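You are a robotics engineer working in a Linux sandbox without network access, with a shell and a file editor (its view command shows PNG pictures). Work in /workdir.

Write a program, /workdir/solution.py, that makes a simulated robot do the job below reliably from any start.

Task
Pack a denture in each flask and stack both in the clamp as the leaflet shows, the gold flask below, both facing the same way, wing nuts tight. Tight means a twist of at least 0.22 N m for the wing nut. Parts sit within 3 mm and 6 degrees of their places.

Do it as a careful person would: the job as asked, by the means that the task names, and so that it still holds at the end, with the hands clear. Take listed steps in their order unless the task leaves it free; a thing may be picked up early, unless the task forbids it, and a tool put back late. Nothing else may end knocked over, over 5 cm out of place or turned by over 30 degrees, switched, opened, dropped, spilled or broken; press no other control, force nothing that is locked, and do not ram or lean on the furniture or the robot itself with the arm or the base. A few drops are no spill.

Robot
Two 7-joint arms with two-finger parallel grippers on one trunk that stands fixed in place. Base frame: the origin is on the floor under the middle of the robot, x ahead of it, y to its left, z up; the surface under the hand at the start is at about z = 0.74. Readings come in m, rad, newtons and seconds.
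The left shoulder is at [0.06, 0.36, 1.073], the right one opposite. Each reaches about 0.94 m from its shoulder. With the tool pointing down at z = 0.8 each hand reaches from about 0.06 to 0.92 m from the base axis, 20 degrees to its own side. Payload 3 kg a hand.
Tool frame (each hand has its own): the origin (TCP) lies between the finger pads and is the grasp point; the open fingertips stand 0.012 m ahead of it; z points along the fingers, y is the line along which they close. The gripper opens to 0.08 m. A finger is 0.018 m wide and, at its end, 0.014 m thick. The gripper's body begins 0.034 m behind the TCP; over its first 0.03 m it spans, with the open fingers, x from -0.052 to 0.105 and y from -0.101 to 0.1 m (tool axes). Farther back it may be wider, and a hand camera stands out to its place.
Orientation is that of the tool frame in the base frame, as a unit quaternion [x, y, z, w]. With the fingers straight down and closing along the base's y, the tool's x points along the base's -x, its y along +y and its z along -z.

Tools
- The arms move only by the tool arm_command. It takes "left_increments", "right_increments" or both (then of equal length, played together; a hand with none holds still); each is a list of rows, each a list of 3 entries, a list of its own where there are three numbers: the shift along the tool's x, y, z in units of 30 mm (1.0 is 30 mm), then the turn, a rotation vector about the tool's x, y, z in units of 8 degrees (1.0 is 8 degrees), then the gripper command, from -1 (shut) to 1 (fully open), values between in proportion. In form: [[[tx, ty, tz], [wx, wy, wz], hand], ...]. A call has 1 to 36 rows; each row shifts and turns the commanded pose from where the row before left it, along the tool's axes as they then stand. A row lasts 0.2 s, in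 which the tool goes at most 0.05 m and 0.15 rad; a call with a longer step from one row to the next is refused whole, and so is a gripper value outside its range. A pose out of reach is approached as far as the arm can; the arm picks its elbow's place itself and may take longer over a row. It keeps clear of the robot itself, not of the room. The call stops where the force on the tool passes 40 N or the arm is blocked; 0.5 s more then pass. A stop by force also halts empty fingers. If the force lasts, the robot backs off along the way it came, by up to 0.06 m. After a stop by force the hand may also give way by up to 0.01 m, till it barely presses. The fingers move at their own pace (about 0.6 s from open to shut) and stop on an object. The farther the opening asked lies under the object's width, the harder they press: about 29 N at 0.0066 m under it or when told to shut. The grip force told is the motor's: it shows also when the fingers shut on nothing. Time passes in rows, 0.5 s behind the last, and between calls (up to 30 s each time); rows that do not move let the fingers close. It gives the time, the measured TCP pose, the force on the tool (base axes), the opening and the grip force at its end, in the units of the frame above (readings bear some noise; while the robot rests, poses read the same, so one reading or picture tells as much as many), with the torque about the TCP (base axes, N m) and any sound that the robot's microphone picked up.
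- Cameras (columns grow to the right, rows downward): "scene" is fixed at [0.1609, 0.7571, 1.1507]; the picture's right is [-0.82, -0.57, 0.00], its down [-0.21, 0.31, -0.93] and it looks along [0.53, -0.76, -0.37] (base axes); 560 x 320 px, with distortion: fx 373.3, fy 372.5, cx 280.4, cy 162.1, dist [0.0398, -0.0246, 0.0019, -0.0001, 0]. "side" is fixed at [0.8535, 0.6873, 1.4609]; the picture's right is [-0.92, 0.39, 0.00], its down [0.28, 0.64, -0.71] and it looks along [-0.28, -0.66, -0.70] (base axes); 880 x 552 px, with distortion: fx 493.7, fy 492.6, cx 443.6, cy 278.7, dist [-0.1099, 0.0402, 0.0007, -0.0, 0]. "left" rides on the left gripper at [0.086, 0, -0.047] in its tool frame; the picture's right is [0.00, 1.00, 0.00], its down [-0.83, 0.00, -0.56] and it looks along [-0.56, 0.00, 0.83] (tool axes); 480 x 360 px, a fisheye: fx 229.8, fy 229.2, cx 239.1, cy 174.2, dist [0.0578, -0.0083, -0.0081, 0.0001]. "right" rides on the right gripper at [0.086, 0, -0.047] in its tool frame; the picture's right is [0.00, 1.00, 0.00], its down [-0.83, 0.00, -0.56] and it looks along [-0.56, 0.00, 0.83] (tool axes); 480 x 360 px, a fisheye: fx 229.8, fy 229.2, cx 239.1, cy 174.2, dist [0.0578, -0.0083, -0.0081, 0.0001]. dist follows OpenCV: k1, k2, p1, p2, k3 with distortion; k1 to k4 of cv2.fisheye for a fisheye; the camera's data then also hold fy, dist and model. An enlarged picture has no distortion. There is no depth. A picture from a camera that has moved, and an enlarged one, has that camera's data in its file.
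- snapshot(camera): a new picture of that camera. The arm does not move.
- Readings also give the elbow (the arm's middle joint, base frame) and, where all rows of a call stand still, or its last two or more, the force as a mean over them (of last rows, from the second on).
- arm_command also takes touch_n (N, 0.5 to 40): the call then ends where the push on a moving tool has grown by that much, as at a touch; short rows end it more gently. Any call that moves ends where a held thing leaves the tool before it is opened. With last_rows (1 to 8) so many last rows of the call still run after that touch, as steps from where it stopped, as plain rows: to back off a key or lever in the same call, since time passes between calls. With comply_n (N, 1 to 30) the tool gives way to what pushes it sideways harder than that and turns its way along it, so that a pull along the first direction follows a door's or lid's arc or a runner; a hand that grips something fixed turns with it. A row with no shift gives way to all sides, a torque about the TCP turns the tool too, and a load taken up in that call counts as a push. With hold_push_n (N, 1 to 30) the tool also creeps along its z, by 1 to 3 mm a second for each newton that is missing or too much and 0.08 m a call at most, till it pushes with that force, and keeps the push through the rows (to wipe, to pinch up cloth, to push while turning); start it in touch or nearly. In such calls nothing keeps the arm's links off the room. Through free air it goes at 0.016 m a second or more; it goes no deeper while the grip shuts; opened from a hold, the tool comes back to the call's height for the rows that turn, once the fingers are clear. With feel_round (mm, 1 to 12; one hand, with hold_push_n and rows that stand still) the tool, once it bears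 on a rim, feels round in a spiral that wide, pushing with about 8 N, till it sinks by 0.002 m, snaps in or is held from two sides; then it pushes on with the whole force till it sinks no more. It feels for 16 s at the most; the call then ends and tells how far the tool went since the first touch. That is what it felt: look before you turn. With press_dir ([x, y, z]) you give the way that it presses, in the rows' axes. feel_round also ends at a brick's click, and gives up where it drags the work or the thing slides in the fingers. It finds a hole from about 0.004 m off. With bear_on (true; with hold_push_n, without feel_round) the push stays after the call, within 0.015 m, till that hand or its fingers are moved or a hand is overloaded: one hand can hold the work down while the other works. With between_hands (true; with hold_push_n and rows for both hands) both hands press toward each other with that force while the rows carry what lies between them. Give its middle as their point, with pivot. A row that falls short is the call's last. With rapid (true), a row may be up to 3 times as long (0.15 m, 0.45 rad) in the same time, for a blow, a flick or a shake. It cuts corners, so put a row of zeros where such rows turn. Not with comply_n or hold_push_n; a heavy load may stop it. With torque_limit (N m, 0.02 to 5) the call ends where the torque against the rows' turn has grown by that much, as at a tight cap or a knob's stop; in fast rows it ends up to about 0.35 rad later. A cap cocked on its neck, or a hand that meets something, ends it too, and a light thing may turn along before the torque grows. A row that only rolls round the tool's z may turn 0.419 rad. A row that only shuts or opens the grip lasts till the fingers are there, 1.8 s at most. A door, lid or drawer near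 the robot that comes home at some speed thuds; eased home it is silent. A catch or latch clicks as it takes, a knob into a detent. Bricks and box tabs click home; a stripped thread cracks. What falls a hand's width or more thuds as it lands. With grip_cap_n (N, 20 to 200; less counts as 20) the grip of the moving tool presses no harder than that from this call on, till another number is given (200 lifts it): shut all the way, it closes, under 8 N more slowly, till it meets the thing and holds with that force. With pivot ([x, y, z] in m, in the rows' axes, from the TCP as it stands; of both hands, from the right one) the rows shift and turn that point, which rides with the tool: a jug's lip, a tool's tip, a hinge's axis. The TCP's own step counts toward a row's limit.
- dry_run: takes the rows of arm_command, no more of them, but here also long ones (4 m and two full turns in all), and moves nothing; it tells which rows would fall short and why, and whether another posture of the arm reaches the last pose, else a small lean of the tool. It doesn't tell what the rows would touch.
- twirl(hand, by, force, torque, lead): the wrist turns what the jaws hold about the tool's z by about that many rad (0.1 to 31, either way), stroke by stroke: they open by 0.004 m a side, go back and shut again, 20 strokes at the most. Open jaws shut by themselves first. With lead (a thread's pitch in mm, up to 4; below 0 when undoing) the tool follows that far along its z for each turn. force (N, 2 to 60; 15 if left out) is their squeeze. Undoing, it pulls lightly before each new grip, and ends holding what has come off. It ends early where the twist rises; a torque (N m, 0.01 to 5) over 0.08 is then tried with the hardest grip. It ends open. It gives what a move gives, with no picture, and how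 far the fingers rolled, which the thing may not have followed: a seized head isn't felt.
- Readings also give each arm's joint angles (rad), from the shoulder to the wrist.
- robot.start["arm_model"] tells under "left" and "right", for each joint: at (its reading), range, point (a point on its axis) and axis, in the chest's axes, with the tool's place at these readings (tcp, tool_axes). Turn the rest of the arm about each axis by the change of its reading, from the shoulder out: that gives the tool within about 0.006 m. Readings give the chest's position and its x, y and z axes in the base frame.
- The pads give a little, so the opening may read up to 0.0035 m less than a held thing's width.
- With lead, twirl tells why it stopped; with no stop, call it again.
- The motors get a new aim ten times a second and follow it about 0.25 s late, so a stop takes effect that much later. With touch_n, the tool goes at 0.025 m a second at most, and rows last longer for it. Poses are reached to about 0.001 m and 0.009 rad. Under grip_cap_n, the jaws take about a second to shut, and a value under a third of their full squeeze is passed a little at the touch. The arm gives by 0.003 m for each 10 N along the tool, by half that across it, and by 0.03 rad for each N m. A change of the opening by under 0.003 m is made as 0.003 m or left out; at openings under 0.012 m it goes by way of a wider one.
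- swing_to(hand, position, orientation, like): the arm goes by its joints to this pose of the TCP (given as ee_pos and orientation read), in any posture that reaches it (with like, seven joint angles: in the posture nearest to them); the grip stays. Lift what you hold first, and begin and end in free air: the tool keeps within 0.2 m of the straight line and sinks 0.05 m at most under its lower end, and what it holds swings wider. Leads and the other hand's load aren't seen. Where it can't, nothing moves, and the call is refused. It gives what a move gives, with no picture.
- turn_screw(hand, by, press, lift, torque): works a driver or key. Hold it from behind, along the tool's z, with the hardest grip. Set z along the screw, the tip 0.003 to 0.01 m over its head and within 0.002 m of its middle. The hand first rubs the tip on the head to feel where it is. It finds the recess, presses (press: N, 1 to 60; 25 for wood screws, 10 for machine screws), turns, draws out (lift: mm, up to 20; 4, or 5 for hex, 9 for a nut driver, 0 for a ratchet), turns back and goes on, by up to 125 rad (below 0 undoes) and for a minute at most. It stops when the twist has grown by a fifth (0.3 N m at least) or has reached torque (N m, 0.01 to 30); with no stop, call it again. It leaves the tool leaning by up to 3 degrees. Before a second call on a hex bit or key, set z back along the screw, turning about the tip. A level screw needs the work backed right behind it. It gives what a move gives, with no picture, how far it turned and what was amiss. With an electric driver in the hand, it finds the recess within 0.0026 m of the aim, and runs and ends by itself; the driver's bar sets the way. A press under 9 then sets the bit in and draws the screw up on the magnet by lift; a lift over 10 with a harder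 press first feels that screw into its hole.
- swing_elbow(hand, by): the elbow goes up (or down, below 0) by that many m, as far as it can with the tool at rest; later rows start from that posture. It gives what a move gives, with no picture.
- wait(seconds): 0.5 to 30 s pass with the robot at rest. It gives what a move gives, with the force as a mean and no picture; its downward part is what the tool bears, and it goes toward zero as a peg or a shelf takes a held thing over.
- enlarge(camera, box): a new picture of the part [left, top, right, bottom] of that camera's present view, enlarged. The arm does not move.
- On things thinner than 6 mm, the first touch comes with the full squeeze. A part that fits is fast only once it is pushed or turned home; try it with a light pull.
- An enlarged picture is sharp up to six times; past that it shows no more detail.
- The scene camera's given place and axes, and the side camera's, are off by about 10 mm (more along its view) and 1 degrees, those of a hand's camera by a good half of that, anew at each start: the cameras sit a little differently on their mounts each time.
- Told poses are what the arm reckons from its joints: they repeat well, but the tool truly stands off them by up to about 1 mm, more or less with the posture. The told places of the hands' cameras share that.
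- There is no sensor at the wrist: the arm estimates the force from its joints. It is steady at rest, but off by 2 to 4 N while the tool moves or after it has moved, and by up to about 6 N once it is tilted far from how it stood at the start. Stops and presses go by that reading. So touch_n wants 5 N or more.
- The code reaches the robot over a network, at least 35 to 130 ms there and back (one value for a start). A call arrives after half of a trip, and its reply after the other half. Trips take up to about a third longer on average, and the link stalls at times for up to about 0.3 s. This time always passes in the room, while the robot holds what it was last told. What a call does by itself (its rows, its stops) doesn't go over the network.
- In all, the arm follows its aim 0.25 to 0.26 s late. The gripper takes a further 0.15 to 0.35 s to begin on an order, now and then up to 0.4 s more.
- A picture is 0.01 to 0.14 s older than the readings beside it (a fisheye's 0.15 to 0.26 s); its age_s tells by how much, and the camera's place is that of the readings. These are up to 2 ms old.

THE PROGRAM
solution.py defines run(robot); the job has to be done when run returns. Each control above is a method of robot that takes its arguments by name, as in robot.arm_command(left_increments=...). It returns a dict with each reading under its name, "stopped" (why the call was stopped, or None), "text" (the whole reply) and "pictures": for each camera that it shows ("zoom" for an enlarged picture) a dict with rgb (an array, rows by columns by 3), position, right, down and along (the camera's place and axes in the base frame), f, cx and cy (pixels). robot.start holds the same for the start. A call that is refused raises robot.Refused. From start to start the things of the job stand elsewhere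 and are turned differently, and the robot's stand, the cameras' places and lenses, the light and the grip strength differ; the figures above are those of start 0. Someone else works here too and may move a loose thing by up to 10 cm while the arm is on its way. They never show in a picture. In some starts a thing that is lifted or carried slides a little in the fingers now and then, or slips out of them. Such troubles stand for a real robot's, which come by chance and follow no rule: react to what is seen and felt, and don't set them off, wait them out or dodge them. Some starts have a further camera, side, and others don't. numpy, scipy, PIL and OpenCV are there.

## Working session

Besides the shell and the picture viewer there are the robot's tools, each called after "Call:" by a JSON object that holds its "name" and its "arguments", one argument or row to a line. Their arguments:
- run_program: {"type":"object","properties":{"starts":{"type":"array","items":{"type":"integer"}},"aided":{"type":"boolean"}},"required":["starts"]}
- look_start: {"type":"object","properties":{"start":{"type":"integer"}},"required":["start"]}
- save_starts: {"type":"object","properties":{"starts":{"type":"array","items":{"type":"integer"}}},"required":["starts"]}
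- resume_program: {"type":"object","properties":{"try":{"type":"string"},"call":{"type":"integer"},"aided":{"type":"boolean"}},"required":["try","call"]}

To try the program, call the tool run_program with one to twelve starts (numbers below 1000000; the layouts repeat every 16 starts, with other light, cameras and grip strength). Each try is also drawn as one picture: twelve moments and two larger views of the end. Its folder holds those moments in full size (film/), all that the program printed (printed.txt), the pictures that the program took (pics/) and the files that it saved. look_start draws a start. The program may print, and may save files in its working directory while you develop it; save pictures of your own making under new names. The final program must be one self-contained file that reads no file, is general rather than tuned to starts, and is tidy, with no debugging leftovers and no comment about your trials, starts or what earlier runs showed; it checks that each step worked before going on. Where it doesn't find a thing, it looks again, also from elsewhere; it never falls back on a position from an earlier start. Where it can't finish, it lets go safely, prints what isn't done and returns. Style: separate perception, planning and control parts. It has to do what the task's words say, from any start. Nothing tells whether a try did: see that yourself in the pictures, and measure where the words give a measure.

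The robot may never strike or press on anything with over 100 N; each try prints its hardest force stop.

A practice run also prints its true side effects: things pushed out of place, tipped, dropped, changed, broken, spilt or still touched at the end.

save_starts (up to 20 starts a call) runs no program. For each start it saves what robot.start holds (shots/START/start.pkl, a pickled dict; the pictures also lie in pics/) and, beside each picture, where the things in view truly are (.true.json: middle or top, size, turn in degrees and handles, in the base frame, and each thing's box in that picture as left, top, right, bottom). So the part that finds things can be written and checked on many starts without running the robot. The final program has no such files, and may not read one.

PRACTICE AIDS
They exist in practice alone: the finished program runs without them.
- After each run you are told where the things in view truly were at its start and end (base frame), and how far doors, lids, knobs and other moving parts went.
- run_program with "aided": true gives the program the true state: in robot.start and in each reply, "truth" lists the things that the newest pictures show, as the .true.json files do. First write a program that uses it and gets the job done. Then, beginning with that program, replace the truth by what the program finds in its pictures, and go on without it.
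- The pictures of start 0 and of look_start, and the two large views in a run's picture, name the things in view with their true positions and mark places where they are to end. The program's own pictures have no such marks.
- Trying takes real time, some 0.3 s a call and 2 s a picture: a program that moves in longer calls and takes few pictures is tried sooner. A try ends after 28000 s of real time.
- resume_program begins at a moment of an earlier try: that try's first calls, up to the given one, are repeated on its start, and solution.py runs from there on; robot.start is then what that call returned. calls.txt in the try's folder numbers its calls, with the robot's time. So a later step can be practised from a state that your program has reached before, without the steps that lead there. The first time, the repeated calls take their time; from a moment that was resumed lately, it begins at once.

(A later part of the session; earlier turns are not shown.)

```bash
cd /workdir && sed -n 261,505p src/50_job.py
```

```text
        if scene.clamp is None:
            raise Mishap("no clamp in sight")
        colour = next((later.colour for later in self.steps[len(scene.stack):] if later.kind is LID), None)
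        mates = [thing for thing in scene.loose if thing.kind in (TOP, LID) and thing.colour == colour]
        nearest = sorted(scene.loose, key=lambda thing: sum(distance(thing.pose, mate.pose) for mate in mates))
        fitting = [thing for thing in nearest + scene.doubtful if thing.kind is step.kind and thing.colour == step.colour]
        in_the_way = [thing for thing in fitting if not thing.score and scene.on_clamp(thing)]
        for thing in sorted(fitting, key=lambda thing: (thing not in in_the_way, len(thing.failures) // 3)):
            if thing in scene.loose and not thing.kind.small and thing.score > 0.75 and self.surveys == 1:
                return thing
            (scene.loose if thing in scene.loose else scene.doubtful).remove(thing)
            glance = thing.score
            found = self.inspect(thing, (30 if not glance else 8 if thing.kind.small else 16) * MM)
            if found and max(glance, thing.score) > 0.62 - 0.015 * self.setbacks and not scene.accounts_for(thing):
                scene.loose.append(thing)
                return thing
        raise Mishap(f"no {step.kind.name} in sight")

    def fetch(self, step):
        """Take a part so that it can go to its seat. Returns the arm, and the turn of the seat that suits it."""
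        thing, seat = self.find(step), self.seat_of(step)
        for rider in self.scene.riders(thing):
            if self.inspect(rider) and rider in self.scene.riders(thing):
                self.set_aside(rider)
        if thing.kind is BAR:
            self.loosen(thing)
        for detours in range(4):
            obstacles = self.scene.obstacles(thing)
            places = Places(self.targets(thing, seat), obstacles)
            pinch = tilt_of(thing.pose) < 8 * DEG and plan_pinch(thing, obstacles, places.cost, thing.kind is NUT)
            detour = pinch and pinch.cost > 12 and not detours and plan_detour(thing, obstacles)
            if pinch and not (detour and (detour.cost + 8 < pinch.cost or hemmed_in(thing, detour))):
                return self.pick(thing, pinch), inverse(seat) @ places.best(pinch.side, pinch.grip, pinch.held)[1]
            self.set_aside(thing)
        raise Mishap(f"no way to bring the {thing.kind.name} to its seat")

    def choose_release(self, arm, seat):
        """The pose in which to let the load go for its seat, given how it sits in the fingers."""
        thing = arm.load.thing
        poses = [(pose, cost + 3 * np.linalg.norm(turn_between(thing.pose, pose))) for pose, cost in self.targets(thing, seat)]
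        _, target = Places(poses, self.scene.obstacles(thing), 0).best(arm.side, arm.load.grip, arm.load.pose)
        if target is None:
            raise Mishap(f"the {thing.kind.name} sits badly in the fingers")
        return target

    def aim_at_stack(self, arm, step, twist):
        """Hold a flask's part just over its seat, and return the pose in which to let it go."""
        support = self.support_of(step)

        def hover(height):
            return raised(self.seat_of(step) @ twist @ inverse(arm.load.pose), height)

        arm.travel(at_least(hover(0), arm.clear_height(hover(0))), hover(0))
        self.check_load(arm)
        self.find_clamp(arm)
        pictures = [arm.look_at(support)]
        twist = inverse(self.seat_of(step)) @ self.choose_release(arm, self.seat_of(step))
        arm.move(at_least(hover(0), max(arm.tool[2, 3], arm.clear_height(hover(0)))))
        arm.creep(hover((step.entry + 55) * MM))
        self.track(support, pictures + [arm.look_at(support)], 5 * MM, 0.33)
        arm.creep(hover((step.entry + 10) * MM))
        self.check_load(arm)
        arm.creep(hover((step.entry + 5) * MM))
        arm.settle(hover((step.entry + 3) * MM))
        return self.seat_of(step) @ twist

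    def find_clamp(self, arm):
        """Follow the clamp if it has shifted, unless the load hides it."""
        clamp = self.scene.clamp
        before = clamp.pose
        pictures = [arm.look(apply(before, CLAMP.mesh.corners * (1, 1, 0.1)), 10 * MM)]
        if len(self.unblocked(pictures, clamp)[0].visible_edges(CLAMP.mesh, before)[0]) > 80:
            self.track(clamp, pictures, 10 * MM, 0.35)
        after, clamp.pose = clamp.pose, before
        if distance(before, after) > 3 * MM or abs(yaw_of(inverse(before) @ after)) > 1.5 * DEG:
            self.scene.move_clamp(after)

    def aim_at_posts(self, arm, step, twist):
        """Hold a part just over the tips of its posts, and return its seat as measured."""
        posts = [self.post(index) for index in step.posts]

        def hover(height, aside=0.0):
            seat = self.seat_of(step, posts) @ twist
            return raised(seat, posts[0].pose[2, 3] + height - seat[2, 3]) @ inverse(arm.load.pose) @ shift(y=aside)

        tips = np.vstack([post.pose[:3, 3] + grid_moves([7 * MM] * 3, 7 * MM) for post in posts])
        asides = (np.array([36, 52, 68]) + 0.7 * arm.load.grip.width) * MM
        first, second = (hover(0.025, max(way * asides, key=lambda aside: arm.sees(hover(0.025, aside), tips) - 4 * abs(aside)))
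                         for way in (-1, 1))
        arm.travel(first, hover(-0.02))
        pictures = [[arm.look_at(post) for post in posts]]
        arm.move(second)
        pictures.append([arm.look_at(post) for post in posts])
        for post, pair in zip(posts, zip(*pictures)):
            self.track(post, pair, 6 * MM, 0.3)
        arm.move(hover(0.01), step=0.025)
        self.check_load(arm)
        arm.settle(hover(0.003))
        return self.seat_of(step, posts) @ twist

    def book_if_seated(self, thing, step):
        """Count a part to the stack if it lies in its seat."""
        seat = nearest_twin(thing.kind if self.scene.stack else CLAMP, self.seat_of(step), thing.pose)
        if distance(thing.pose, seat) > (6 if step.posts else 4) * MM or np.linalg.norm(turn_between(thing.pose, seat)) > \
                (12 if thing.kind.small else 5) * DEG:
            return False
        thing.pose = levelled(thing.pose, seat[2, 3])
        self.scene.loose.remove(thing)
        self.scene.stack.append(thing)
        return True

    def look_back(self, arm, thing, seat):
        """See how a part lies that was let go on the stack."""
        thing.pose = seat
        pictures = [arm.look_at(thing)]
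        arm.move(raised(arm.tool, 0.06))
        pictures = self.unblocked(pictures + [arm.look_at(thing)], thing)
        fits = [locate(thing.kind.mesh, pictures, [seat], [4 * MM] * 3, doubt) for doubt in (FLAT_DOUBT, FREE_DOUBT)]
        fit = plainest([polish(thing.kind.mesh, pictures, pose) for pose in [seat] + [fit.pose for fit in fits]], 0.08)
        if fit.score < 0.4:
            raise Mishap(f"the {thing.kind.name} doesn't show in its seat")
        thing.pose = fit.pose

    def fit_part(self, step):
        arm, twist = self.fetch(step)
        thing = arm.load.thing
        aim = self.aim_at_posts if step.posts else self.aim_at_stack
        target = aim(arm, step, twist)
        self.insert(arm, target)
        self.let_go(arm)
        self.look_back(arm, thing, target if step.posts else nearest_twin(CLAMP, self.seat_of(step), target))
        if not self.book_if_seated(thing, step):
            raise Mishap(f"the {thing.kind.name} isn't seated")

    def face_nut(self, arm, nut):
        """Bring the open fingers round a nut, and see how high it stands and where its wings point."""
        tool, _ = plan_stroke(arm.side, nut.pose)
        arm.opening = 0.048
        near = distance(arm.tool, tool) < 5 * MM
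        if not near:
            arm.travel(raised(tool, 0.028), tool)
        pictures = self.unblocked([arm.look_at(nut, 14 * MM)], nut)
        fit = locate(NUT.mesh, pictures, [nut.pose @ turn(z=yaw * DEG) for yaw in range(-90, 90, 10)],
                     (MM, MM, 4 * MM), [0.2 * MM, 0.2 * MM, 5 * MM, 0.3 * DEG, 0.3 * DEG, 10 * DEG], pivot=(0, 0, 0))
        if fit.score < 0.45:
            raise Mishap("the wing nut isn't on its post")
        nut.pose = shift(*nut.pose[:2, 3], fit.pose[2, 3]) @ turn(z=yaw_of(fit.pose))
        if not near:
            arm.move(raised(plan_stroke(arm.side, nut.pose)[0], 0.028))

    def stroke(self, arm, nut, pace, torque):
        """Turn a nut as far as the wrist goes in one call. Returns whether it resisted with the torque."""
        self.face_nut(arm, nut)
        tool, angle = plan_stroke(arm.side, nut.pose)
        arm.settle(tool, 0.6 * MM)
        arm.open_to(0)
        before = arm.tool
        count = min(round(angle / pace), 36)
        arm.send([turn(z=pace) @ shift(z=THREAD_LEAD * pace)] * count, torque_limit=torque)
        resisted = "torque" in (arm.reply["stopped"] or "")
        turned = wrap(yaw_of(inverse(before) @ arm.tool) - 2) + 2
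        nut.pose = nut.pose @ turn(z=-turned) @ shift(z=-THREAD_LEAD * turned)
        arm.open_to(0.048)
        return resisted

    def tighten(self):
        """Run both nuts down, then tighten them by turns so that the bar stays level."""
        arm = self.call_arm("left" if self.scene.clamp.middle[1] > 0 else "right")
        washers, nuts = self.scene.stack[-4:-2], self.scene.stack[-2:]
        for washer, nut in zip(washers, nuts):
            for _ in range(14):
                if nut.pose[2, 3] < washer.pose[2, 3] + WASHER.height + 2 * MM or self.stroke(arm, nut, 18 * DEG, 0.5):
                    break
        for pace, torque in ((5 * DEG, 0.4), (1.8 * DEG, 0.65)):
            if not any(all([self.stroke(arm, nut, pace, torque) for nut in nuts]) for _ in range(12)):
                raise Mishap("the wing nuts don't get tight")
        if any(nut.pose[2, 3] > washer.pose[2, 3] + WASHER.height + 3 * MM for washer, nut in zip(washers, nuts)):
            raise Mishap("a wing nut sticks above its washer")

    @property
    def step(self):
        return self.steps[len(self.scene.stack)] if len(self.scene.stack) < len(self.steps) else None

    def retrieve(self, thing):
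        """Look for the part last handled where it would have come to rest. Returns whether it is there."""
        on_clamp = self.scene.on_clamp(thing) and thing.kind is self.step.kind
        for floor in [self.seat_of(self.step)[2, 3]] * on_clamp + [TABLE_Z]:
            thing.pose = raised(thing.pose, floor + thing.kind.mesh.middle[2] + 15 * MM - thing.middle[2])
            if self.inspect(thing, 30 * MM):
                if on_clamp and not self.book_if_seated(thing, self.step):
                    self.set_aside(thing)
                return True
        return False

    def recover(self):
        self.empty_hands()
        if not (self.handled in self.scene.loose and self.retrieve(self.handled)) or self.setbacks > 1:
            self.survey()

    def advance(self):
        """Do the next thing that is due."""
        for side, arm in self.arms.items():
            if arm.mount is NOMINAL_MOUNT:
                self.call_arm(side).calibrate()
        if not self.surveys:
            self.survey()
        if self.step:
            self.fit_part(self.step)
        else:
            self.tighten()
            self.done = True

    def work(self):
        """Go through the leaflet; after a mishap, empty the hands, look again and retry."""
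        while not self.done and self.setbacks < self.ATTEMPTS:
            try:
                if self.setbacks and self.surveys:
                    self.recover()
                self.advance()
                self.setbacks = 0
            except (Mishap, self.robot.Refused) as mishap:
                print(f"Trouble: {mishap}.")
                self.setbacks += 1

    def withdraw(self):
        """Set down what is held and take the hands clear; what fails at first is tried again from there."""
        for move in 3 * [self.empty_hands, *(arm.park for arm in self.arms.values())]:
            with suppress(Mishap, self.robot.Refused):
                move()

    def report(self):
        if self.done:
            return "Both flasks are packed and clamped, and the wing nuts are tight."
        missing = [f"fit the {(step.colour + ' ') * step.kind.two_coloured}{step.kind.name}"
                   for step in self.steps[len(self.scene.stack):]]
        return f"Not done: {', '.join(missing + ['tighten the wing nuts'])}."


def run(robot):
    job = Job(robot)
    try:
        job.work()
    finally:
        job.withdraw()
        print(job.report())
```

```bash
cd /workdir && cat src/24_survey.py src/26_stereo.py src/28_scene.py
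```

```text
BENCH = np.array([(0.26, -0.52), (0.98, 0.52)])      # the part of the table that is searched
CHART_CELL = 1.5 * MM
FLAT_DOUBT = [5 * MM, 5 * MM, 0.5 * MM, 0.05 * DEG, 0.05 * DEG, 5 * DEG]
FREE_DOUBT = [4 * MM] * 3 + [15 * DEG] * 3


@dataclass(eq=False)
class Thing:
    kind: Kind
    colour: str
    pose: np.ndarray
    score: float = 0.0          # how well pictures confirm it; 0 for a mere guess
    failures: tuple = ()        # poses of the tool in which it couldn't be taken

    @property
    def middle(self):
        return apply(self.pose, self.kind.mesh.middle)

    @property
    def overturned(self):
        return not self.kind.small and tilt_of(self.pose) > 110 * DEG

    @property
    def surface(self):
        return apply(self.pose, self.kind.mesh.surface)

    @property
    def footprint(self):
        return cv2.convexHull((apply(self.pose, self.kind.mesh.corners)[:, :2] / MM).astype(np.float32))

    def overlap(self, other):
        """The share of the smaller footprint that the other one covers."""
        shared = cv2.intersectConvexConvex(self.footprint, other.footprint)[0]
        return shared / min(cv2.contourArea(self.footprint), cv2.contourArea(other.footprint))


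def colour_masks(rgb):
    red, green, blue = np.moveaxis(np.log(rgb.astype(np.float32) + 8), -1, 0)
    warm, yellow = red - green, green - blue
    return {"gold": (yellow > 0.27) & (yellow > 1.5 * warm) & (warm > -0.05),
            "red": (warm > 0.25) & (warm > 2 * yellow),
            "silver": (abs(warm) < 0.2) & (abs(yellow) < 0.22),
            "any": np.ones(warm.shape, bool)}


def colour_share(kind, colour, pose, pictures):
    """The share of a part's surface that shows the colour; glare in some of the pictures is allowed for."""
    radius, height = kind.swatch
    points = apply(pose, np.c_[circle(radius), np.full(24, height * (pose[2, 2] > 0))] * MM)
    shares = [0.0]
    for picture in best_views(pictures, pose[:3, 3], 0.02, 6):
        columns, rows = np.round(picture.project(points[picture.visible(points, picture.blockers)])).astype(int).T
        if len(rows) > 5:
            shares.append(colour_masks(picture.rgb[rows, columns])[colour].mean())
    return max(shares)


def best_views(pictures, point, radius, count=4):
    """A few pictures that show a place whole, from near by and from different sides."""
    rim = point + np.c_[circle(radius, count=8), np.zeros(8)]
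    merits = {picture: picture.contains(picture.project(rim)).mean() - np.linalg.norm(picture.eye - point)
              for picture in pictures if picture.contains(picture.project(point))}
    chosen = []
    while merits and len(chosen) < count:
        chosen.append(max(merits, key=merits.get))
        del merits[chosen[-1]]
        for picture in merits:
            merits[picture] -= 0.1 * (distance(picture.pose, chosen[-1].pose) < 0.07)
    return chosen


def level_maps(picture, z, cell, reach):
    """A picture's edges laid on a level over the bench: nearness maps, coverage, and the first cell's index."""
    height, width = picture.size
    frame = (picture.on_level(np.array([(0, 0), (width, 0), (width, height), (0, height)]), z)[:, :2] - BENCH[0]) / cell
    limit = ((BENCH[1] - BENCH[0]) / cell).astype(int)
    first = np.clip(frame.min(0).astype(int), 0, limit - 2)
    size = tuple(np.clip(frame.max(0).astype(int), first + 2, limit) - first)[::-1]
    places, normals = (part[picture.edges[2] > 0.15] for part in picture.edges[:2])
    points = picture.on_level(places, z)[:, :2]
    tangents = picture.on_level(places + normals @ [[0, 1], [-1, 0]], z)[:, :2] - points
    covered = cv2.fillConvexPoly(np.zeros(size, np.float32), np.round(frame - first).astype(np.int32), 1)
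    maps = nearness_maps((points - BENCH[0]) / cell - first, tangents @ [[0, 1], [-1, 0]], size, reach)
    return maps, covered, first


def match_outline(maps, points, normals):
    """The mean edge nearness under an outline (in cells), for each place of its origin."""
    height, width = maps.shape[1:]
    pad = int(abs(points).max()) + 1
    votes = np.zeros((height + 2 * pad, width + 2 * pad), np.float32)
    for (x, y), index in zip(pad - np.round(points).astype(int), direction_bins(normals)):
        votes[y:y + height, x:x + width] += maps[index]
    return votes[pad:-pad, pad:-pad] / len(points)


def peaks(values, apart, floor, count):
    """Column and row of the highest separate peaks."""
    values, found = values.copy(), []
    while len(found) < count and values.max() > floor:
        found.append(cv2.minMaxLoc(values)[3])
        cv2.circle(values, found[-1], int(apart), 0, -1)
    return np.array(found, int).reshape(-1, 2)


def flat_guesses(kind, pictures):
    """Likely poses of a part that stands on the table, from the outline of its upper face."""
    size = ((BENCH[1] - BENCH[0]) / CHART_CELL).astype(int)[::-1]
    chart, seen = np.zeros((EDGE_BINS, *size), np.float32), np.full(size, 0.1, np.float32)
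    for picture in pictures:
        maps, covered, (left, top) = level_maps(picture, TABLE_Z + kind.level * MM, CHART_CELL, 3.0)
        window = np.s_[..., top:top + covered.shape[0], left:left + covered.shape[1]]
        chart[window] += maps
        seen[window] += covered
    chart /= np.maximum(seen, 1)
    points, directions, _ = kind.mesh.edge_points(np.array([0, 0, 9.0]), 2 * MM)
    on_face = np.flatnonzero(abs(points[:, 2] - kind.level * MM) < 1.5 * MM)
    on_face = on_face[np.linspace(0, len(on_face) - 1, 48).astype(int)]
    best, best_yaw = np.zeros(size, np.float32), np.zeros(size)
    for yaw in kind.yaws(np.pi / round(kind.mesh.radius / (1.6 * MM))):
        match = match_outline(chart, apply(turn(z=yaw), points[on_face])[:, :2] / CHART_CELL,
                              apply(turn(z=yaw + np.pi / 2), directions[on_face]))
        best_yaw[match > best] = yaw
        best = np.maximum(best, match)
    return [shift(*(BENCH[0] + cell * CHART_CELL), TABLE_Z) @ turn(z=best_yaw[cell[1], cell[0]])
            for cell in peaks(best, 20, 0.3, 3 * len(kind.colours) + 2)]


def ring_spots(picture, z):
    """Places where a picture shows a washer's two rims, level or leaning, with the strength of each."""
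    maps, _, first = level_maps(picture, z, MM, 2.2)
    rims = np.vstack([circle(11.7, count=24), circle(5.1, count=14)])
    best = 0
    for squash, angle in [(1, 0)] + list(itertools.product((0.85, 0.7, 0.55), np.arange(6) * np.pi / 6)):
        spin = turn(z=angle)[:2, :2].T
        best = np.maximum(best, match_outline(maps, rims * (1, squash) @ spin, rims * (squash, 1) @ spin))
    return [(np.r_[BENCH[0] + (cell + first) * MM, z], best[cell[1], cell[0]]) for cell in peaks(best, 10, 0.45, 6)]


def colour_spots(picture, colour, z, known):
    """Places where a picture shows a small patch of the colour that no known thing accounts for."""
    mask = colour_masks(cv2.blur(picture.rgb, (3, 3)))[colour].astype(np.float32)
    for thing in known:
        if thing.colour == colour and picture.contains(picture.project(thing.middle), -150):
            hull = cv2.convexHull(np.round(picture.project(apply(thing.pose, thing.kind.mesh.corners))).astype(np.int32))
            cv2.fillConvexPoly(mask, hull, 0)
            cv2.polylines(mask, [hull], True, 0, 5)
    size = 7 * MM * picture.focal / (picture.eye[2] - z)
    patch = cv2.GaussianBlur(mask, (0, 0), size) - cv2.GaussianBlur(mask, (0, 0), 2.5 * size)
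    pixels = peaks(patch, 3 * size, 0.15, 8)
    return list(zip(picture.on_level(pixels, z), patch[pixels[:, 1], pixels[:, 0]]))


def stances(kind, tilts):
    """A part's attitudes, as turns about its middle; tilts are (degrees, number of directions) pairs."""
    turns = [turn(z=way) @ turn(x=tilt * DEG) @ turn(z=yaw - way) for tilt, count in tilts
             for way in np.arange(count) * 2 * np.pi / count for yaw in kind.yaws((15 if kind.small else 8) * DEG)]
    return [way @ shift(*-kind.mesh.middle) for way in turns]


def odd_stances(kind):
    """Ways in which a part may lean or lie."""
    if kind is NUT:
        return stances(NUT, [(22, 6)]) + [turn(z=way * DEG) @ turn(x=tilt * DEG) @ shift(*-NUT.mesh.middle)
                                          for way in range(0, 360, 15) for tilt in (105, 180)]
    tilts = {WASHER: [(20, 6), (38, 10), (55, 12), (73, 16), (90, 17)], SPRING: [(20, 6), (90, 24)], DISC: [(18, 6), (36, 10)]}
    return stances(kind, tilts.get(kind, [(13, 6), (27, 10)]))


def overturned_stances(kind, level):
    """Ways in which a large part may lie on its head, level or anyhow, or on its side."""
    tilts = [(180, 1)] if level else [(180, 1), (167, 6), (147 if kind is DISC else 153, 10)]
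    sides = [] if level else {BAR: (0, 180), **dict.fromkeys((BOTTOM, TOP, MOULD), range(0, 360, 30))}.get(kind, [])
    return stances(kind, tilts) + [turn(z=way * DEG) @ turn(x=np.pi / 2) @ turn(z=side * DEG) @ shift(*-kind.mesh.middle)
                                   for way in range(0, 360, 8) for side in sides]


def markings(mesh, pictures, fit):
    """By how much the pictures confirm, rather than deny, the edges well within a part's outline."""
    balance = 0.0
    for picture in pictures:
        pose = polish(mesh, [picture], fit.pose).pose
        outline = picture.visible_edges(mesh, pose)
        inner = (abs(outline[0]) < 0.75 * mesh.corners.max(0))[:, :2].all(1)
        balance += (edge_score([picture], [[part[inner] for part in outline]], pose) - 0.33) * inner.sum()
    return balance


def shows_underside(kind, pictures, upright, overturned):
    """Whether the second of two fits is the true one. A denture on its teeth shows nothing but gum."""
    if overturned.score < upright.score - 0.15:
        return False
    if kind is DENTURE:
        return colour_share(replace(kind, swatch=(19, 0)), "red", overturned.pose, pictures) > 0.8
    return markings(kind.mesh, pictures, overturned) > markings(kind.mesh, pictures, upright)


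def fit_anyhow(kind, pictures, middle, span):
    """Fit a part near a point, standing upright if that explains the pictures."""
    def fit(ways, play=15 * DEG, tries=4):
        doubt = FREE_DOUBT[:3] + [play] * 2 + FREE_DOUBT[5:]
        rough = locate(kind.mesh, pictures, [shift(*middle) @ way for way in ways], span, doubt, tries)
        return polish(kind.mesh, pictures, rough.pose)

    best = fit(stances(kind, [(0, 1)]), 0.05 * DEG, 2)
    level = best.score > 0.8
    if not level:
        other = fit(odd_stances(kind))
        if other.score > best.score + (0.03 if kind.small else 0.06) and tilt_of(other.pose) > (6 if kind.small else 3.5) * DEG:
            best = other
    other = not kind.small and fit(overturned_stances(kind, level))
    return other if other and shows_underside(kind, pictures, best, other) else best


def shows_through(cover, thing, pictures):
    """How well the pictures confirm those edges of a thing that a cover would hide."""
    outlines = []
    for picture in pictures:
        outline = picture.visible_edges(thing.kind.mesh, thing.pose)
        covered = ~picture.visible(apply(thing.pose, outline[0]), apply(cover.pose, cover.kind.mesh.triangles))
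        outlines.append([part[covered] for part in outline])
    return edge_score(pictures, outlines, thing.pose)


def small_fits(kind, pictures, known, z=TABLE_Z + 10 * MM):
    spots = [spot for picture in pictures for spot in
             (ring_spots(picture, z) if kind is WASHER else colour_spots(picture, kind.colours[0], z, known))]
    pegs = [apply(thing.pose, (x * MM, y * MM, BOARD.level * MM + kind.height / 2))
            for thing in known if thing.kind is BOARD for x, y in PEGS]
    tried = []
    for point, strength in sorted(spots, key=lambda spot: -spot[1]) + [(peg, 0) for peg in pegs]:
        probe = Thing(kind, "", shift(*point))
        taken = any(probe.overlap(thing) > 0.7 for thing in known if thing.kind not in (BOARD, CLAMP, DISC))
        on_bench = (point[:2] > BENCH[0]).all() and (point[:2] < BENCH[1]).all()
        fresh = all(np.linalg.norm(point - old) > 14 * MM for old in tried)
        if on_bench and fresh and not taken and (len(tried) < 10 or not strength):
            tried.append(point)
            views = best_views(pictures, point, 20 * MM)
            if views:
                yield fit_anyhow(kind, views, point, [10 * MM] * 3)


def flat_fits(kind, pictures):
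    for guess in flat_guesses(kind, pictures[::3] if len(pictures) > 12 else pictures):
        views = best_views(pictures, guess[:3, 3], min(kind.mesh.radius, 0.08), 3)
        if views and max(colour_share(kind, colour, guess, pictures) for colour in kind.colours) > 0.3:
            yaws = {BOARD: (0, 180), DENTURE: range(0, 360, 10)}.get(kind, (0,))
            yield locate(kind.mesh, views, [guess @ turn(z=yaw * DEG) for yaw in yaws], (5 * MM, 5 * MM, 0), FLAT_DOUBT)


def grounded(kind, pose):
    """A part's pose put on the table if it nearly touches it, and flat if it nearly lies so."""
    if kind.foot(pose) > TABLE_Z + 3 * MM:
        return pose
    return levelled(pose, TABLE_Z) if tilt_of(pose) < 4 * DEG else raised(pose, TABLE_Z - kind.foot(pose))


def candidates(kind, pictures, known):
    """All that looks like a part of this kind."""
    for fit in small_fits(kind, pictures, known) if kind.small else flat_fits(kind, pictures):
        colour = next((colour for colour in kind.colours if colour_share(kind, colour, fit.pose, pictures) > 0.4), None)
        if colour:
            yield Thing(kind, colour, grounded(kind, fit.pose), fit.score)


CHANNELS = np.float32([(1 / 3, 1 / 3, 1 / 3), (1, 0, -1)])      # brightness, and warmth, which a metal's sheen changes less


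def stereo_points(main, others, channel):
    """Points on whatever has edges or print, found by laying the pictures on level after level."""
    def grey(picture):
        return cv2.pyrDown(np.sqrt(picture.rgb.astype(np.float32) + 20) @ channel + 13)

    def mean(image):
        return cv2.blur(image, (7, 7))

    image, sources = grey(main), [grey(other) for other in others]
    height, width = image.shape
    frame = np.float32([(0, 0), (width, 0), (width, height), (0, height)])
    variance = mean(image * image) - mean(image) ** 2
    depth = main.eye[2] - TABLE_Z
    levels = main.eye[2] - 1 / np.linspace(1 / (depth + 0.01), 1 / (depth - 0.22), 90)
    matches = np.ones((len(levels), height, width), np.float32)
    for match, z in zip(matches, levels):
        for other, source in zip(others, sources):
            warp = cv2.getPerspectiveTransform(np.float32(other.project(main.on_level(2 * frame, z)) / 2), frame)
            laid = cv2.warpPerspective(source, warp, (width, height))
            spread = np.maximum(variance * (mean(laid * laid) - mean(laid) ** 2), 1e-6)
            alike = (mean(image * laid) - mean(image) * mean(laid)) / np.sqrt(spread)
            np.minimum(match, alike * (cv2.erode(laid, np.ones((9, 9))) > 0), out=match)
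    best = matches.argmax(0)
    rival = np.where(abs(np.arange(len(levels))[:, None, None] - best) > 5, matches, 0).max(0)
    on_edge = np.hypot(cv2.Sobel(image, -1, 1, 0), cv2.Sobel(image, -1, 0, 1)) > 1.5
    sure = (matches.max(0) > np.maximum(0.86, rival + 0.08)) & (variance > 0.04) & (matches[0] != 0)
    index = cv2.filterSpeckles(np.where(sure, best, -9).astype(np.int16), -9, 60, 2)[0]
    rows, columns = np.nonzero((index >= 0) & on_edge)
    return main.on_level(2.0 * np.c_[columns, rows], levels[index[rows, columns], None])


def highest(points, cell):
    """The highest of the points in each square of a grid."""
    points = points[np.argsort(-points[:, 2], kind="stable")]
    return points[np.unique(np.round(points[:, :2] / cell) @ (1e4, 1), return_index=True)[1]]


class Scene:
    """What is known of the bench."""

    def __init__(self):
        self.clamp = None
        self.stack = []                     # parts fitted in the clamp
        self.loose = []                     # parts still to fit, and the peg board
        self.doubtful = []                  # further things that look like parts, or that were seen earlier
        self.clutter = np.zeros((0, 3))     # points on everything else
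        self.fixtures = None                # the clutter as first seen

    @property
    def things(self):
        return ([self.clamp] if self.clamp else []) + self.stack + self.loose

    def move_clamp(self, pose):
        if self.clamp is None:
            self.clamp = Thing(CLAMP, "any", pose)
        change = nearest_twin(CLAMP, pose, self.clamp.pose) @ inverse(self.clamp.pose)
        for thing in [self.clamp] + self.stack:
            thing.pose = change @ thing.pose

    def read_survey(self, triples):
        """Replace what is known of the clamp's place and the loose things by what the triples of pictures show."""
        pictures = [picture for triple in triples for picture in triple]
        earlier, self.loose, self.doubtful = self.loose, [], []
        self.read_clamp(pictures)
        missing = []
        for kind in KINDS:
            wanted = Counter(kind.colours) - Counter(thing.colour for thing in self.stack if thing.kind is kind)
            found = list(candidates(kind, pictures, self.things)) if wanted else []
            former = {thing: [old for old in earlier if old.kind is kind and old.overlap(thing) > 0.3] for thing in found}
            for thing in sorted(found, key=lambda thing: 0.2 * self.floats(thing) - 0.15 * bool(former[thing]) - thing.score):
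                thing.failures = sum((old.failures for old in former[thing]), ())
                rivals = [other for other in self.things if other.kind.small == kind.small and thing.overlap(other) > 0.6]
                if wanted[thing.colour] and thing.score > (0.35 if kind.small else 0.6) and not rivals:
                    wanted[thing.colour] -= 1
                    self.loose.append(thing)
                elif thing.score > 0.35:
                    self.doubtful.append(thing)
            missing += [(kind, colour) for colour in +wanted]
        points = np.vstack([stereo_points(main, others, channel) for main, *others in triples for channel in CHANNELS])
        points = points[points[:, 2] > TABLE_Z + 6 * MM]
        self.read_clutter(points)
        self.doubtful = [thing for thing in earlier + self.doubtful if not self.accounts_for(thing)]
        self.doubtful += [Thing(kind, colour, shift(*spot - kind.mesh.middle))
                          for spot in self.stray_spots(points) for kind, colour in missing]

    def stray_spots(self, points):
        """Places where something lies that isn't known and wasn't there at first."""
        known = np.vstack([self.fixtures] + [thing.surface for thing in self.things])
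        points = highest(points[cKDTree(known).query(points)[0] > 7 * MM], 3 * MM)
        points = points[cKDTree(self.fixtures[:, :2]).query(points[:, :2])[0] > 20 * MM]
        points = points[((points[:, :2] > BENCH[0]) & (points[:, :2] < BENCH[1])).all(1)]
        spots = []
        while len(points) and len(spots) < 3:
            group = points[max(cKDTree(points).query_ball_point(points, 55 * MM), key=len)]
            if len(group) < 10:
                break
            spots.append(np.quantile(group, (0.05, 0.95), axis=0).mean(0))
            points = points[np.linalg.norm(points - spots[-1], axis=1) > 65 * MM]
        return spots

    def accounts_for(self, thing):
        """Whether the clamp's base, or another part of its kind, is in a thing's place."""
        if self.clamp and (abs(apply(inverse(self.clamp.pose), thing.surface)) < (0.07, 0.045, 0.008)).all(1).any():
            return True
        return any(thing.overlap(other) > 0.6 and thing.middle[2] < other.middle[2] + 8 * MM
                   for other in self.things if other is not thing and other.kind is thing.kind)

    def on_clamp(self, thing):
        return thing.overlap(self.clamp) > 0.3

    def floats(self, thing):
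        """Whether a thing would rest neither on the table nor on anything known."""
        return thing.surface[:, 2].min() > TABLE_Z + 6 * MM and not any(
            thing.overlap(other) > 0.02 for other in self.things if other.kind is not thing.kind)

    def read_clamp(self, pictures):
        loaded = replace(CLAMP, screens=[triangle for thing in self.stack for triangle in
                                         apply(inverse(self.clamp.pose) @ thing.pose, thing.kind.mesh.triangles)])
        fits = [fit for fit in flat_fits(loaded, pictures) if fit.score > 0.55]
        if fits:
            self.move_clamp(grounded(CLAMP, max(fits, key=lambda fit: fit.score).pose))

    def read_clutter(self, points):
        """Keep the points that belong to no known thing, with a margin round the high ones; tall ones stay for good."""
        if self.things:
            known = np.vstack([thing.surface for thing in self.things])
            points = points[cKDTree(known[:, :2]).query(points[:, :2])[0] > 14 * MM]
        points = highest(points, 5 * MM)
        reach = np.where(points[:, 2] > TABLE_Z + 25 * MM, 35 * MM, 12 * MM)
        points = points[cKDTree(points).query_ball_point(points, reach, return_length=True) > 3]
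        margin = points[points[:, 2] > TABLE_Z + 40 * MM, None] + np.c_[circle(4 * MM, count=4), np.full(4, 8 * MM)]
        tall = self.clutter[self.clutter[:, 2] > TABLE_Z + 0.105]
        self.clutter = highest(np.vstack([points, tall, *margin]), 3 * MM)
        if self.fixtures is None:
            self.fixtures = self.clutter

    def obstacles(self, *without):
        """Points on top of everything, and columns under the high ones."""
        tops = highest(np.vstack([self.clutter] + [thing.surface for thing in self.things if thing not in without]), 3 * MM)
        columns = (highest(tops, 6 * MM)[:, None] - np.outer(np.arange(1, 16), (0, 0, 0.014))).reshape(-1, 3)
        return np.vstack([tops, columns[columns[:, 2] > TABLE_Z + 0.008]])

    def blockers(self, subject, absent=None):
        """The triangles of the things that may hide the subject."""
        return [apply(thing.pose, thing.kind.mesh.triangles) for thing in self.things
                if thing not in (subject, absent) and not (subject.kind is POST and thing.kind is CLAMP)
                and np.linalg.norm(thing.middle - subject.middle) < thing.kind.mesh.radius + 0.1]

    def riders(self, thing, share=0.02):
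        """The small parts that lie over a large one by more than the share."""
        return [other for other in self.loose if other.kind.small and not thing.kind.small
                and other.pose[2, 3] > TABLE_Z + 0.1 * MM and other.overlap(thing) > share]


def nearest_twin(kind, pose, reference):
    """Of the poses in which a part looks the same, the one turned most like the reference."""
    angle = yaw_of(inverse(pose) @ reference)
    return pose @ turn(z=angle - wrap(angle, kind.period) if kind.period else angle)
```

```bash
cd /workdir && sed -n 232,250p src/30_plan.py; cat t20.py rec.py; cat dev/wrap.py; cat ms.sh ctx.py; ls runs | tail -20; ls runs/037_start84 | head -40; sed -n 90,134p src/15_shapes.py
```

```text
    depths = (1, 4, 9) if tilt_of(ground) > 8 * DEG else (grip.depth, 0.6 * grip.depth)
    if grip.under:
        ground = raised(ground, thing.kind.height) @ DOWN
    depths = {min(depth * MM, apply(ground, at)[2] - TABLE_Z - 0.6 * MM) for depth in depths}
    for square, (lean, spin, skew) in itertools.product(grip.frames(), attitudes):
        on_thing = square @ turn(skew * DEG, 0, spin * DEG) @ turn(y=lean * DEG)
        tool = thing.pose @ on_thing
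        rise_x, rise_y, rise_z = (ground @ on_thing)[2, :3]
        if max(rise_z, tool[2, 2]) > -np.cos(61 * DEG) or abs(rise_y) > 0.6:
            continue
        sides = [side for side in SIDES if Posture(side, tool @ shift(z=-PAD_TIP)).reachable]
        awkward = (grip.cost + min((lean / 25) ** 2, 5) + (abs(spin) + abs(skew)) / 4 + 3 * (1 + rise_z) + 8 * abs(rise_y)
                   + distrust(thing, tool))
        for depth, aside in itertools.product(depths, np.array(offsets) * MM):
            room = depth - (PAD_HALF_WIDTH - aside) * abs(rise_x) - (grip.width / 2 + 17) * MM * abs(rise_y)
            cover = min(room / -rise_z + 1.5 * MM * abs(rise_x), 12 * MM)
            hold = cover + (grip.height - grip.width / 2 * np.sin(abs(skew) * DEG)) * MM
            if hold > 1.5 * MM:
                reach = shift(aside * np.copysign(1, rise_x), 0, cover - PAD_TIP)
from rec import *
import time
np.set_printoptions(precision=3,suppress=True)
d=lambda p: p and (p.side,round(p.cost,1),round(np.arccos(-p.tool[2,2])/DEG),p.grip.at,p.grip.direction)
def look(r,J,n,thing,span):
    J.view=lambda *a:r.pics(n,2); return J.inspect(thing,span)
if __name__=='__main__':
    r=Rec(37,109); J=r.job(931); sc=J.scene; nuts=[t for t in sc.loose if t.kind is NUT]; print([(t.middle,round(t.score,2),len(t.failures)) for t in nuts])
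    t=min(nuts,key=lambda t:np.hypot(*(t.middle[:2]-(.79,-.08)))); print(look(r,J,935,t,.008),t.pose,t.middle)
    ob=sc.obstacles(t); print('detour',d(plan_detour(t,ob)),'free',d(plan_detour(t,np.zeros((0,3)))),'sweep',plan_sweep(t,ob) is not None)
    c=sc.clutter; near=c[np.hypot(*(c[:,:2]-t.middle[:2]).T)<.07]; print(len(near),near[:12])
    tall=c[(np.hypot(*(c[:,:2]-t.middle[:2]).T)<.25)&(c[:,2]>.8)&(c[:,0]<.86)]; print(len(tall),tall[::max(len(tall)//12,1)])
    sc.clutter=sc.fixtures; ob=sc.obstacles(t); print('first clutter: detour',d(plan_detour(t,ob)),plan_sweep(t,ob) is not None)
    r=Rec(37,84); J=r.job(500); sc=J.scene; t=next(t for t in sc.loose if t.kind is LID); t.pose=shift(.619,.034,.892)
    st=shows_through
    def s2(a,b,p): v=st(a,b,p); print(' through',b.kind.name,round(v,2)); return v
    lib.shows_through=s2
    print(look(r,J,520,t,.03),t.pose,t.score,sc.stack[-1].pose[2,3])
"""Rec(run,start): recorded pictures (.pic(n)), scene at a state (.job(call)), surveys, in terms of the current lib"""
from dv import *
import lib,sys,io,re
from rp import replies,dec
class U(pickle.Unpickler):
    def persistent_load(s,k): return None if k=='ROBOT' else getattr(lib,k)
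class Rec:
    def __init__(s,run,st):
        s.d=f'/workdir/runs/{run:03d}_start{st}'; s.R={}; s.last={}; cur=None
        for n,name,kw,r in replies(s.d):
            if 'left_ee_pos' in r: cur=r
            s.R[n]=(name,kw,r); s.last[n]=cur
        s.states=sorted((int(f[:-4].split('_')[-1]),f) for f in glob.glob(s.d+'/state_*.pkl')); s.arms=s.job(s.states[0][0]).arms
    def job(s,n):
        J=U(open(max(x for x in s.states if x[0]<=n)[1],'rb')).load(); J.steps=leaflet_steps()
        for k,v in vars(Scene()).items(): vars(J.scene).setdefault(k,v)
        for t in J.scene.things+J.scene.doubtful:
            if t.kind is BAR: t.colour='any'
        return J
    def pic(s,n):
        name,kw,r=s.R[n]; a=s.arms[kw['camera']]; a.reply=s.last[n]
        class F: enlarge=staticmethod(lambda **k:dec(r))
        a.robot=F; return a.enlarge(np.array([200,200.]),50)
    def pics(s,n,count):
        return [s.pic(k) for k in [k for k in range(min(s.R),n+1) if s.R[k][0]=='enlarge'][-count:]]
    def surveys(s): return [int(x) for x in re.findall(r'#(\d+) read_survey',open(s.d+'/log.txt').read())]
    def triples(s,n): P=s.pics(n,36); return [P[i:i+3] for i in range(0,36,3)]


# ---------------- dev wrapper ----------------
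import pickle, io, base64, zlib, time, traceback
_G = globals()
class _P(pickle.Pickler):
    def persistent_id(s, o):
        if isinstance(o, _Rec): return 'ROBOT'
        if isinstance(o, Kind) or (isinstance(o, type) and o.__module__ == Kind.__module__):
            return next(k for k, v in _G.items() if v is o)
def _dumps(o):
    b = io.BytesIO(); _P(b).dump(o); return b.getvalue()
def _loads(b, robot):
    u = pickle.Unpickler(io.BytesIO(b)); u.persistent_load = lambda k: robot if k == 'ROBOT' else _G[k]; return u.load()
def _v(T):
    return '[%.1f %.1f %.1f|%.1f %.1f %.1f]' % (*T[:3, 3] / MM, T[0, 2] / DEG, T[1, 2] / DEG, yaw_of(T if T[2, 2] > 0 else DOWN @ T) / DEG)
class _Rec:
    def __init__(s, robot, n=0):
        s.r = robot; s.start = robot.start; s.Refused = robot.Refused; s.n = n; s.f = open('replies.pkl', 'wb'); s.t = 0
        s.keep('start', {}, robot.start)
    def keep(s, name, kw, r):
        r = dict(r)
        r['pictures'] = {c: dict(p, rgb=cv2.imencode('.png', p['rgb'])[1]) for c, p in (r.get('pictures') or {}).items()}
        pickle.dump((s.n, name, kw, r), s.f); s.f.flush()
    def __getattr__(s, name):
        def call(**kw):
            try: r = getattr(s.r, name)(**kw)
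            except s.Refused as e:
                print('  REFUSED', name, e); raise
            s.n += 1; s.keep(name, kw, r); s.t = r.get('time', s.t)
            if r.get('stopped') and 'as much as was asked' not in r['stopped']: print('  #%d STOP %s' % (s.n, r['stopped'][:110]))
            if 'feel_round' in kw: print('  #%d FEEL' % s.n, [l for l in r['text'].split('\n') if not l.startswith(('left_', 'right_', 'chest', 'time'))])
            for word in ('sound', 'heard', 'reach', 'short', 'leant'):
                if word in r['text']: i = r['text'].index(word); print('  #%d TEXT %r' % (s.n, r['text'][max(i - 60, 0):i + 90])); break
            return r
        return call
_R = [None]; _HOOK = [None]
def _trace():
    loc = locate
    def locate_(mesh, pictures, guesses, *a, **k):
        fit = loc(mesh, pictures, guesses, *a, **k); st = [f.name for f in traceback.extract_stack()]
        if 'read_survey' not in st:
            name = next((n for n, v in _G.items() if isinstance(v, Kind) and v.mesh is mesh), '?')
            print('  #%d %s/%s %s %.2f %s d%s' % (_R[0].n, st[-3][:8], st[-2][:8], name, fit.score, _v(fit.pose), np.round((fit.pose - guesses[len(guesses) // 2])[:3, 3] / MM, 1)))
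            if _HOOK[0]: _HOOK[0](_R[0].n, name, mesh, pictures, guesses, a, k, fit)
        return fit
    _G['locate'] = locate_
    pl = plainest
    def plainest_(fits, *a):
        fit = pl(fits, *a); st = [f.name for f in traceback.extract_stack()]
        if 'read_survey' not in st: print('  #%d => %s %s %s' % (_R[0].n, st[-2][:8], ' '.join('%.2f%s' % (f.score, '*' * (f is fit)) for f in fits), _v(fit.pose)))
        return fit
    _G['plainest'] = plainest_
    def after(cls, name, text):
        f = getattr(cls, name, None)
        def g(s, *a, **k):
            r = f(s, *a, **k); _R[0].n > 30 and print('  #%d %s %s' % (_R[0].n, name, text(s, r, *a))); return r
        if f: setattr(cls, name, g)
    after(Worker, 'lower', lambda s, r, arm, *a: '%.1f F%s' % (r / MM, np.round(arm.reading('force'), 1)))
    after(Arm, 'open_to', lambda s, r, o: '%.1f gap %.1f N %.0f F%s %s' % (o / MM, s.gap / MM, s.reading('grip_force'), np.round(s.reading('force')), _v(s.tool)))
    after(Scene, 'read_survey', lambda s, r, *a: ' '.join('%s(%.0f,%.0f)%.2f' % (t.kind.name.split()[-1], *t.middle[:2] / MM, t.score) for t in s.things + s.doubtful))
    after(Job, 'stroke', lambda s, r, arm, nut, pace, tq: '%s %.1f %s' % (r, pace / DEG, _v(nut.pose)))
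    tg = Job.tighten
    def tighten_(s):
        print('STEP 19 tighten call %d t=%.0f' % (_R[0].n, _R[0].t))
        if _R[0].f: open('state_19_%d.pkl' % _R[0].n, 'wb').write(_dumps(s))
        if 19 >= _STOP: raise _Stop
        tg(s); print('DONE t=%.0f cpu=%.0f mishaps %d' % (_R[0].t, time.process_time(), open('log.txt').read().count('MISHAP')))
    Job.tighten = tighten_
    pick = Worker.pick
    def pick_(s, thing, t, *a, **k):
        print('  pick %s %s %s lean %.0f cost %.1f %s -> %s' % (thing.kind.name, _v(thing.pose), t.side, np.arccos(-t.tool[2, 2].clip(-1)) / DEG, t.cost, (t.grip.at, t.grip.direction), _v(t.held)))
        return pick(s, thing, t, *a, **k)
    Worker.pick = pick_
    Mishap.__init__ = lambda s, *a: (print('  #%d MISHAP' % _R[0].n, *a), Exception.__init__(s, *a))[1]
    fp = Job.fit_part
    def fit_part_(s, step, *a):
        k = len(s.scene.stack); print('STEP %d %s call %d t=%.0f cpu=%.0f' % (k, step.kind.name, _R[0].n, _R[0].t, time.process_time()))
        if _R[0].f: open('state_%02d_%d.pkl' % (k, _R[0].n), 'wb').write(_dumps(s))
        if k >= _STOP: raise _Stop
        return fp(s, step, *a)
    Job.fit_part = fit_part_
class _Stop(BaseException): pass
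_run = run
def _resume(job): job.work()
def run(robot):
    import sys; out = sys.stdout; sys.stdout = open('log.txt', 'w', buffering=1)
    _trace(); rec = _R[0] = _Rec(robot, _CALL)
    try:
        if _STATE:
            job = _loads(zlib.decompress(base64.b64decode(_STATE)), rec); job.steps = leaflet_steps(); job.setbacks = 0; vars(job.scene).setdefault('fixtures', job.scene.clutter)
            for a in job.arms.values(): a.linkage = Linkage(a.side, _MODEL)
            _resume(job)
        else: _run(rec)
    except _Stop: pass
    except Exception: print(traceback.format_exc()[-700:])
    sys.stdout = out; print(open('log.txt').read().strip().split('\n')[-1][:200])
_MODEL = {'arm_model': {'left': {'at': [0.1213, 0.13893, 0.08831, 1.96367, -0.01396, 1.03934, 0.21468], 'range': [[-2.86234, 2.86234], [-1.72788, 1.72788], [-2.86234, 2.86234], [0.10472, 3.03687], [-2.86234, 2.86234], [-0.57596, 3.12414], [-3.64774, 2.07694]], 'point': [[0.06, 0.36, 0.0], [0.06, 0.36, 0.0], [0.1034, 0.3547, 0.313], [0.1834, 0.3376, 0.3016], [0.5478, 0.2588, 0.1782], [0.5478, 0.2588, 0.1782], [0.6338, 0.24, 0.0712]], 'axis': [[0.0, 0.0, -1.0], [0.1211, 0.9926, 0.0], [-0.1375, 0.0168, -0.9904], [0.2073, 0.9782, -0.0122], [-0.8421, 0.1848, 0.5066], [0.2142, 0.9768, -0.0002], [-0.0001, 0.0002, 1.0]], 'slides': [False, False, False, False, False, False, False], 'tcp': [0.6338, 0.24, -0.0288], 'tool_axes': [[-1.0, 0.0013, -0.0001], [0.0013, 1.0, -0.0002], [0.0001, -0.0002, -1.0]]}, 'right': {'at': [0.19949, -0.1878, 0.09093, 2.33054, 0.02042, 0.99711, 0.27768], 'range': [[-2.86234, 2.86234], [-1.72788, 1.72788], [-2.86234, 2.86234], [0.10472, 3.03687], [-2.86234, 2.86234], [-0.57596, 3.12414], [-3.64774, 2.07694]], 'point': [[0.06, -0.36, 0.0], [0.06, -0.36, 0.0], [0.0022, -0.3717, 0.3104], [0.0798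, -0.3484, 0.3258], [0.4327, -0.246, 0.187], [0.4327, -0.246, 0.187], [0.5174, -0.2218, 0.0801]], 'axis': [[0.0, 0.0, 1.0], [-0.1982, 0.9802, 0.0], [-0.183, -0.037, 0.9824], [-0.2848, 0.9585, -0.0169], [0.8082, 0.2305, -0.5419], [-0.2742, 0.9617, 0.0002], [0.0008, 0.0004, -1.0]], 'slides': [False, False, False, False, False, False, False], 'tcp': [0.5175, -0.2218, -0.0199], 'tool_axes': [[-1.0, -0.0001, -0.0008], [-0.0001, 1.0, 0.0004], [0.0008, 0.0004, -1.0]]}}, 'chest position': [0.0, 0.0, 1.0731]}
#!/bin/bash
# ms.sh RUN : mishaps per start
for d in runs/$1_start*; do echo "$d $(grep -h DONE $d/log.txt)"; grep -E "MISHAP|Error|leant on" $d/log.txt | sed -E 's/^ *//; s/TEXT.*(the (left|right) [a-z ]* leant on something, up to [0-9]* N).*/\1/; s/arm was stopped: stopped in row//' | awk '{n=$1; $1=""; if($0==p){printf " %s",n}else{printf "\n  %s: %s",substr($0,1,100),n}; p=$0}' | sed 's/MISHAP //' | grep -v '^$'; done
"""ctx.py RUN start:from-to ...: log lines between calls"""
import sys,re
for a in sys.argv[2:]:
    st,r=a.split(':'); lo,hi=map(int,r.split('-')); n=0; print('==',a)
    for l in open(f'/workdir/runs/{sys.argv[1]}_start{st}/log.txt'):
        m=re.match(r'  #(\d+)|STEP .* call (\d+)',l); n=int(m[1] or m[2]) if m else n
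        if lo<=n<=hi and not l.startswith(('Trouble','Not done')) and '/track' not in l and 'check_lo/' not in l and 'look_bac/' not in l and 'fit_part/look' not in l:
            print(re.sub(r' d\[.*|-?0\.0 -?0\.0 (?=\S+\])','',l.strip())[:150 if 'survey' not in l else 0] or '#%d survey '%n+' '.join(x for x in l.split()[2:] if not x.endswith('0.00'))[-230:])
035_start70
035_start78
035_start82
035_start92
035_start93
035_start95
035_start98
036_start68
037_start109
037_start111
037_start80
037_start81
037_start83
037_start84
037_start86
037_start87
037_start88
037_start89
037_start90
037_start91
calls.txt
film
film.png
log.txt
pics
printed.txt
replies.pkl
solution.py
state_00_96.pkl
state_01_129.pkl
state_02_162.pkl
state_02_182.pkl
state_03_215.pkl
state_04_246.pkl
state_05_278.pkl
state_06_308.pkl
state_07_339.pkl
state_08_401.pkl
state_09_433.pkl
state_10_465.pkl
state_11_1067.pkl
state_11_1142.pkl
state_11_1217.pkl
state_11_500.pkl
state_11_617.pkl
state_11_692.pkl
state_11_767.pkl
state_11_842.pkl
state_11_917.pkl
state_11_992.pkl
    def mesh(self):
        return Mesh(self.faces, self.screens)

    @property
    def height(self):
        return self.mesh.corners[:, 2].max()

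    @property
    def small(self):
        return self in (SPRING, WASHER, NUT)

    @property
    def two_coloured(self):
        return len(set(self.colours)) > 1

    def foot(self, pose):
        """The height of a part's lowest point."""
        return apply(pose, self.mesh.corners)[:, 2].min()

    def yaws(self, step):
        return np.arange(0, self.period - 1e-6, step) if self.period else [0.0]


CLAMP = Kind("clamp", clamp_faces(), 13.5, np.pi, (35, 14), ("any",))
BOARD = Kind("peg board", board_faces(), 9.8, 2 * np.pi, (15, 10), ("any",))
BOTTOM = Kind("flask bottom", bottom_faces(), 33, 2 * np.pi, (27, 13), ("gold", "silver"))
TOP = Kind("flask top", top_faces(), 36, 2 * np.pi, (41, 36), ("gold", "silver"))
LID = Kind("flask lid", loft(FLASK_OUTLINE, [(8, 0), (7, 1), (7, 6.8), (0, 6.8), (0, 10.6), (1, 11.6)])
           + boss_faces(11.6, 19.3), 11, 2 * np.pi, (30, 11.6), ("gold", "silver"))
DISC = Kind("knock-out disc", loft(circle(20, count=32), [(0.45, 0.55), (0, 4)])
            + loft(circle(6), [(0, 4), (0, 12.3), (1, 13.3)], (False, True)), 4, 0, (15, 4), ("gold", "gold"))
MOULD = Kind("plaster mould", loft(FLASK_OUTLINE, [(9.4, 0), (8.4, 1), (7, 19)]) + hollow_faces(circle(7))
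             + loft(RIDGE_OUTLINE, [(0, 19), (0.7, 25.9), (1.1, 26.3)], (False, True)),
             19, 2 * np.pi, (12, 26), ("gold", "gold"))
DENTURE = Kind("denture", loft(GUM_OUTLINE, [(0, 0), (0.8, 9)]) + hollow_faces(inset(RIDGE_OUTLINE, -0.4)),
               9, 2 * np.pi, (8, 10), ("red", "red"), Mesh(loft(GUM_OUTLINE, [(4, 9.1), (6, 16)])).triangles)
BAR = Kind("pressure bar", bar_faces(), 11.6, np.pi, (12, 12), ("any",))
SPRING = Kind("spring", ring_faces([(5.2, 0), (8.95, 0), (8.95, 22), (5.2, 22)]), 22, 0, (7, 15), ("red", "red"))
WASHER = Kind("washer", ring_faces([(5.1, 0), (11.3, 0), (11.95, 0.65), (11.95, 6.35), (11.3, 7), (5.1, 7)]),
              7, 0, (8.5, 7), ("silver", "silver"))
NUT = Kind("wing nut", nut_faces(), 12, np.pi, (6, 9), ("gold", "gold"))
POST = Kind("post", loft(circle(3.95), [(0, -45), (0, -1), (1, 0)], (False, True)), 0, 0, (2, 0), ("silver", "silver"))
KINDS = (BOARD, BOTTOM, TOP, LID, MOULD, DENTURE, BAR, DISC, SPRING, NUT, WASHER)
```

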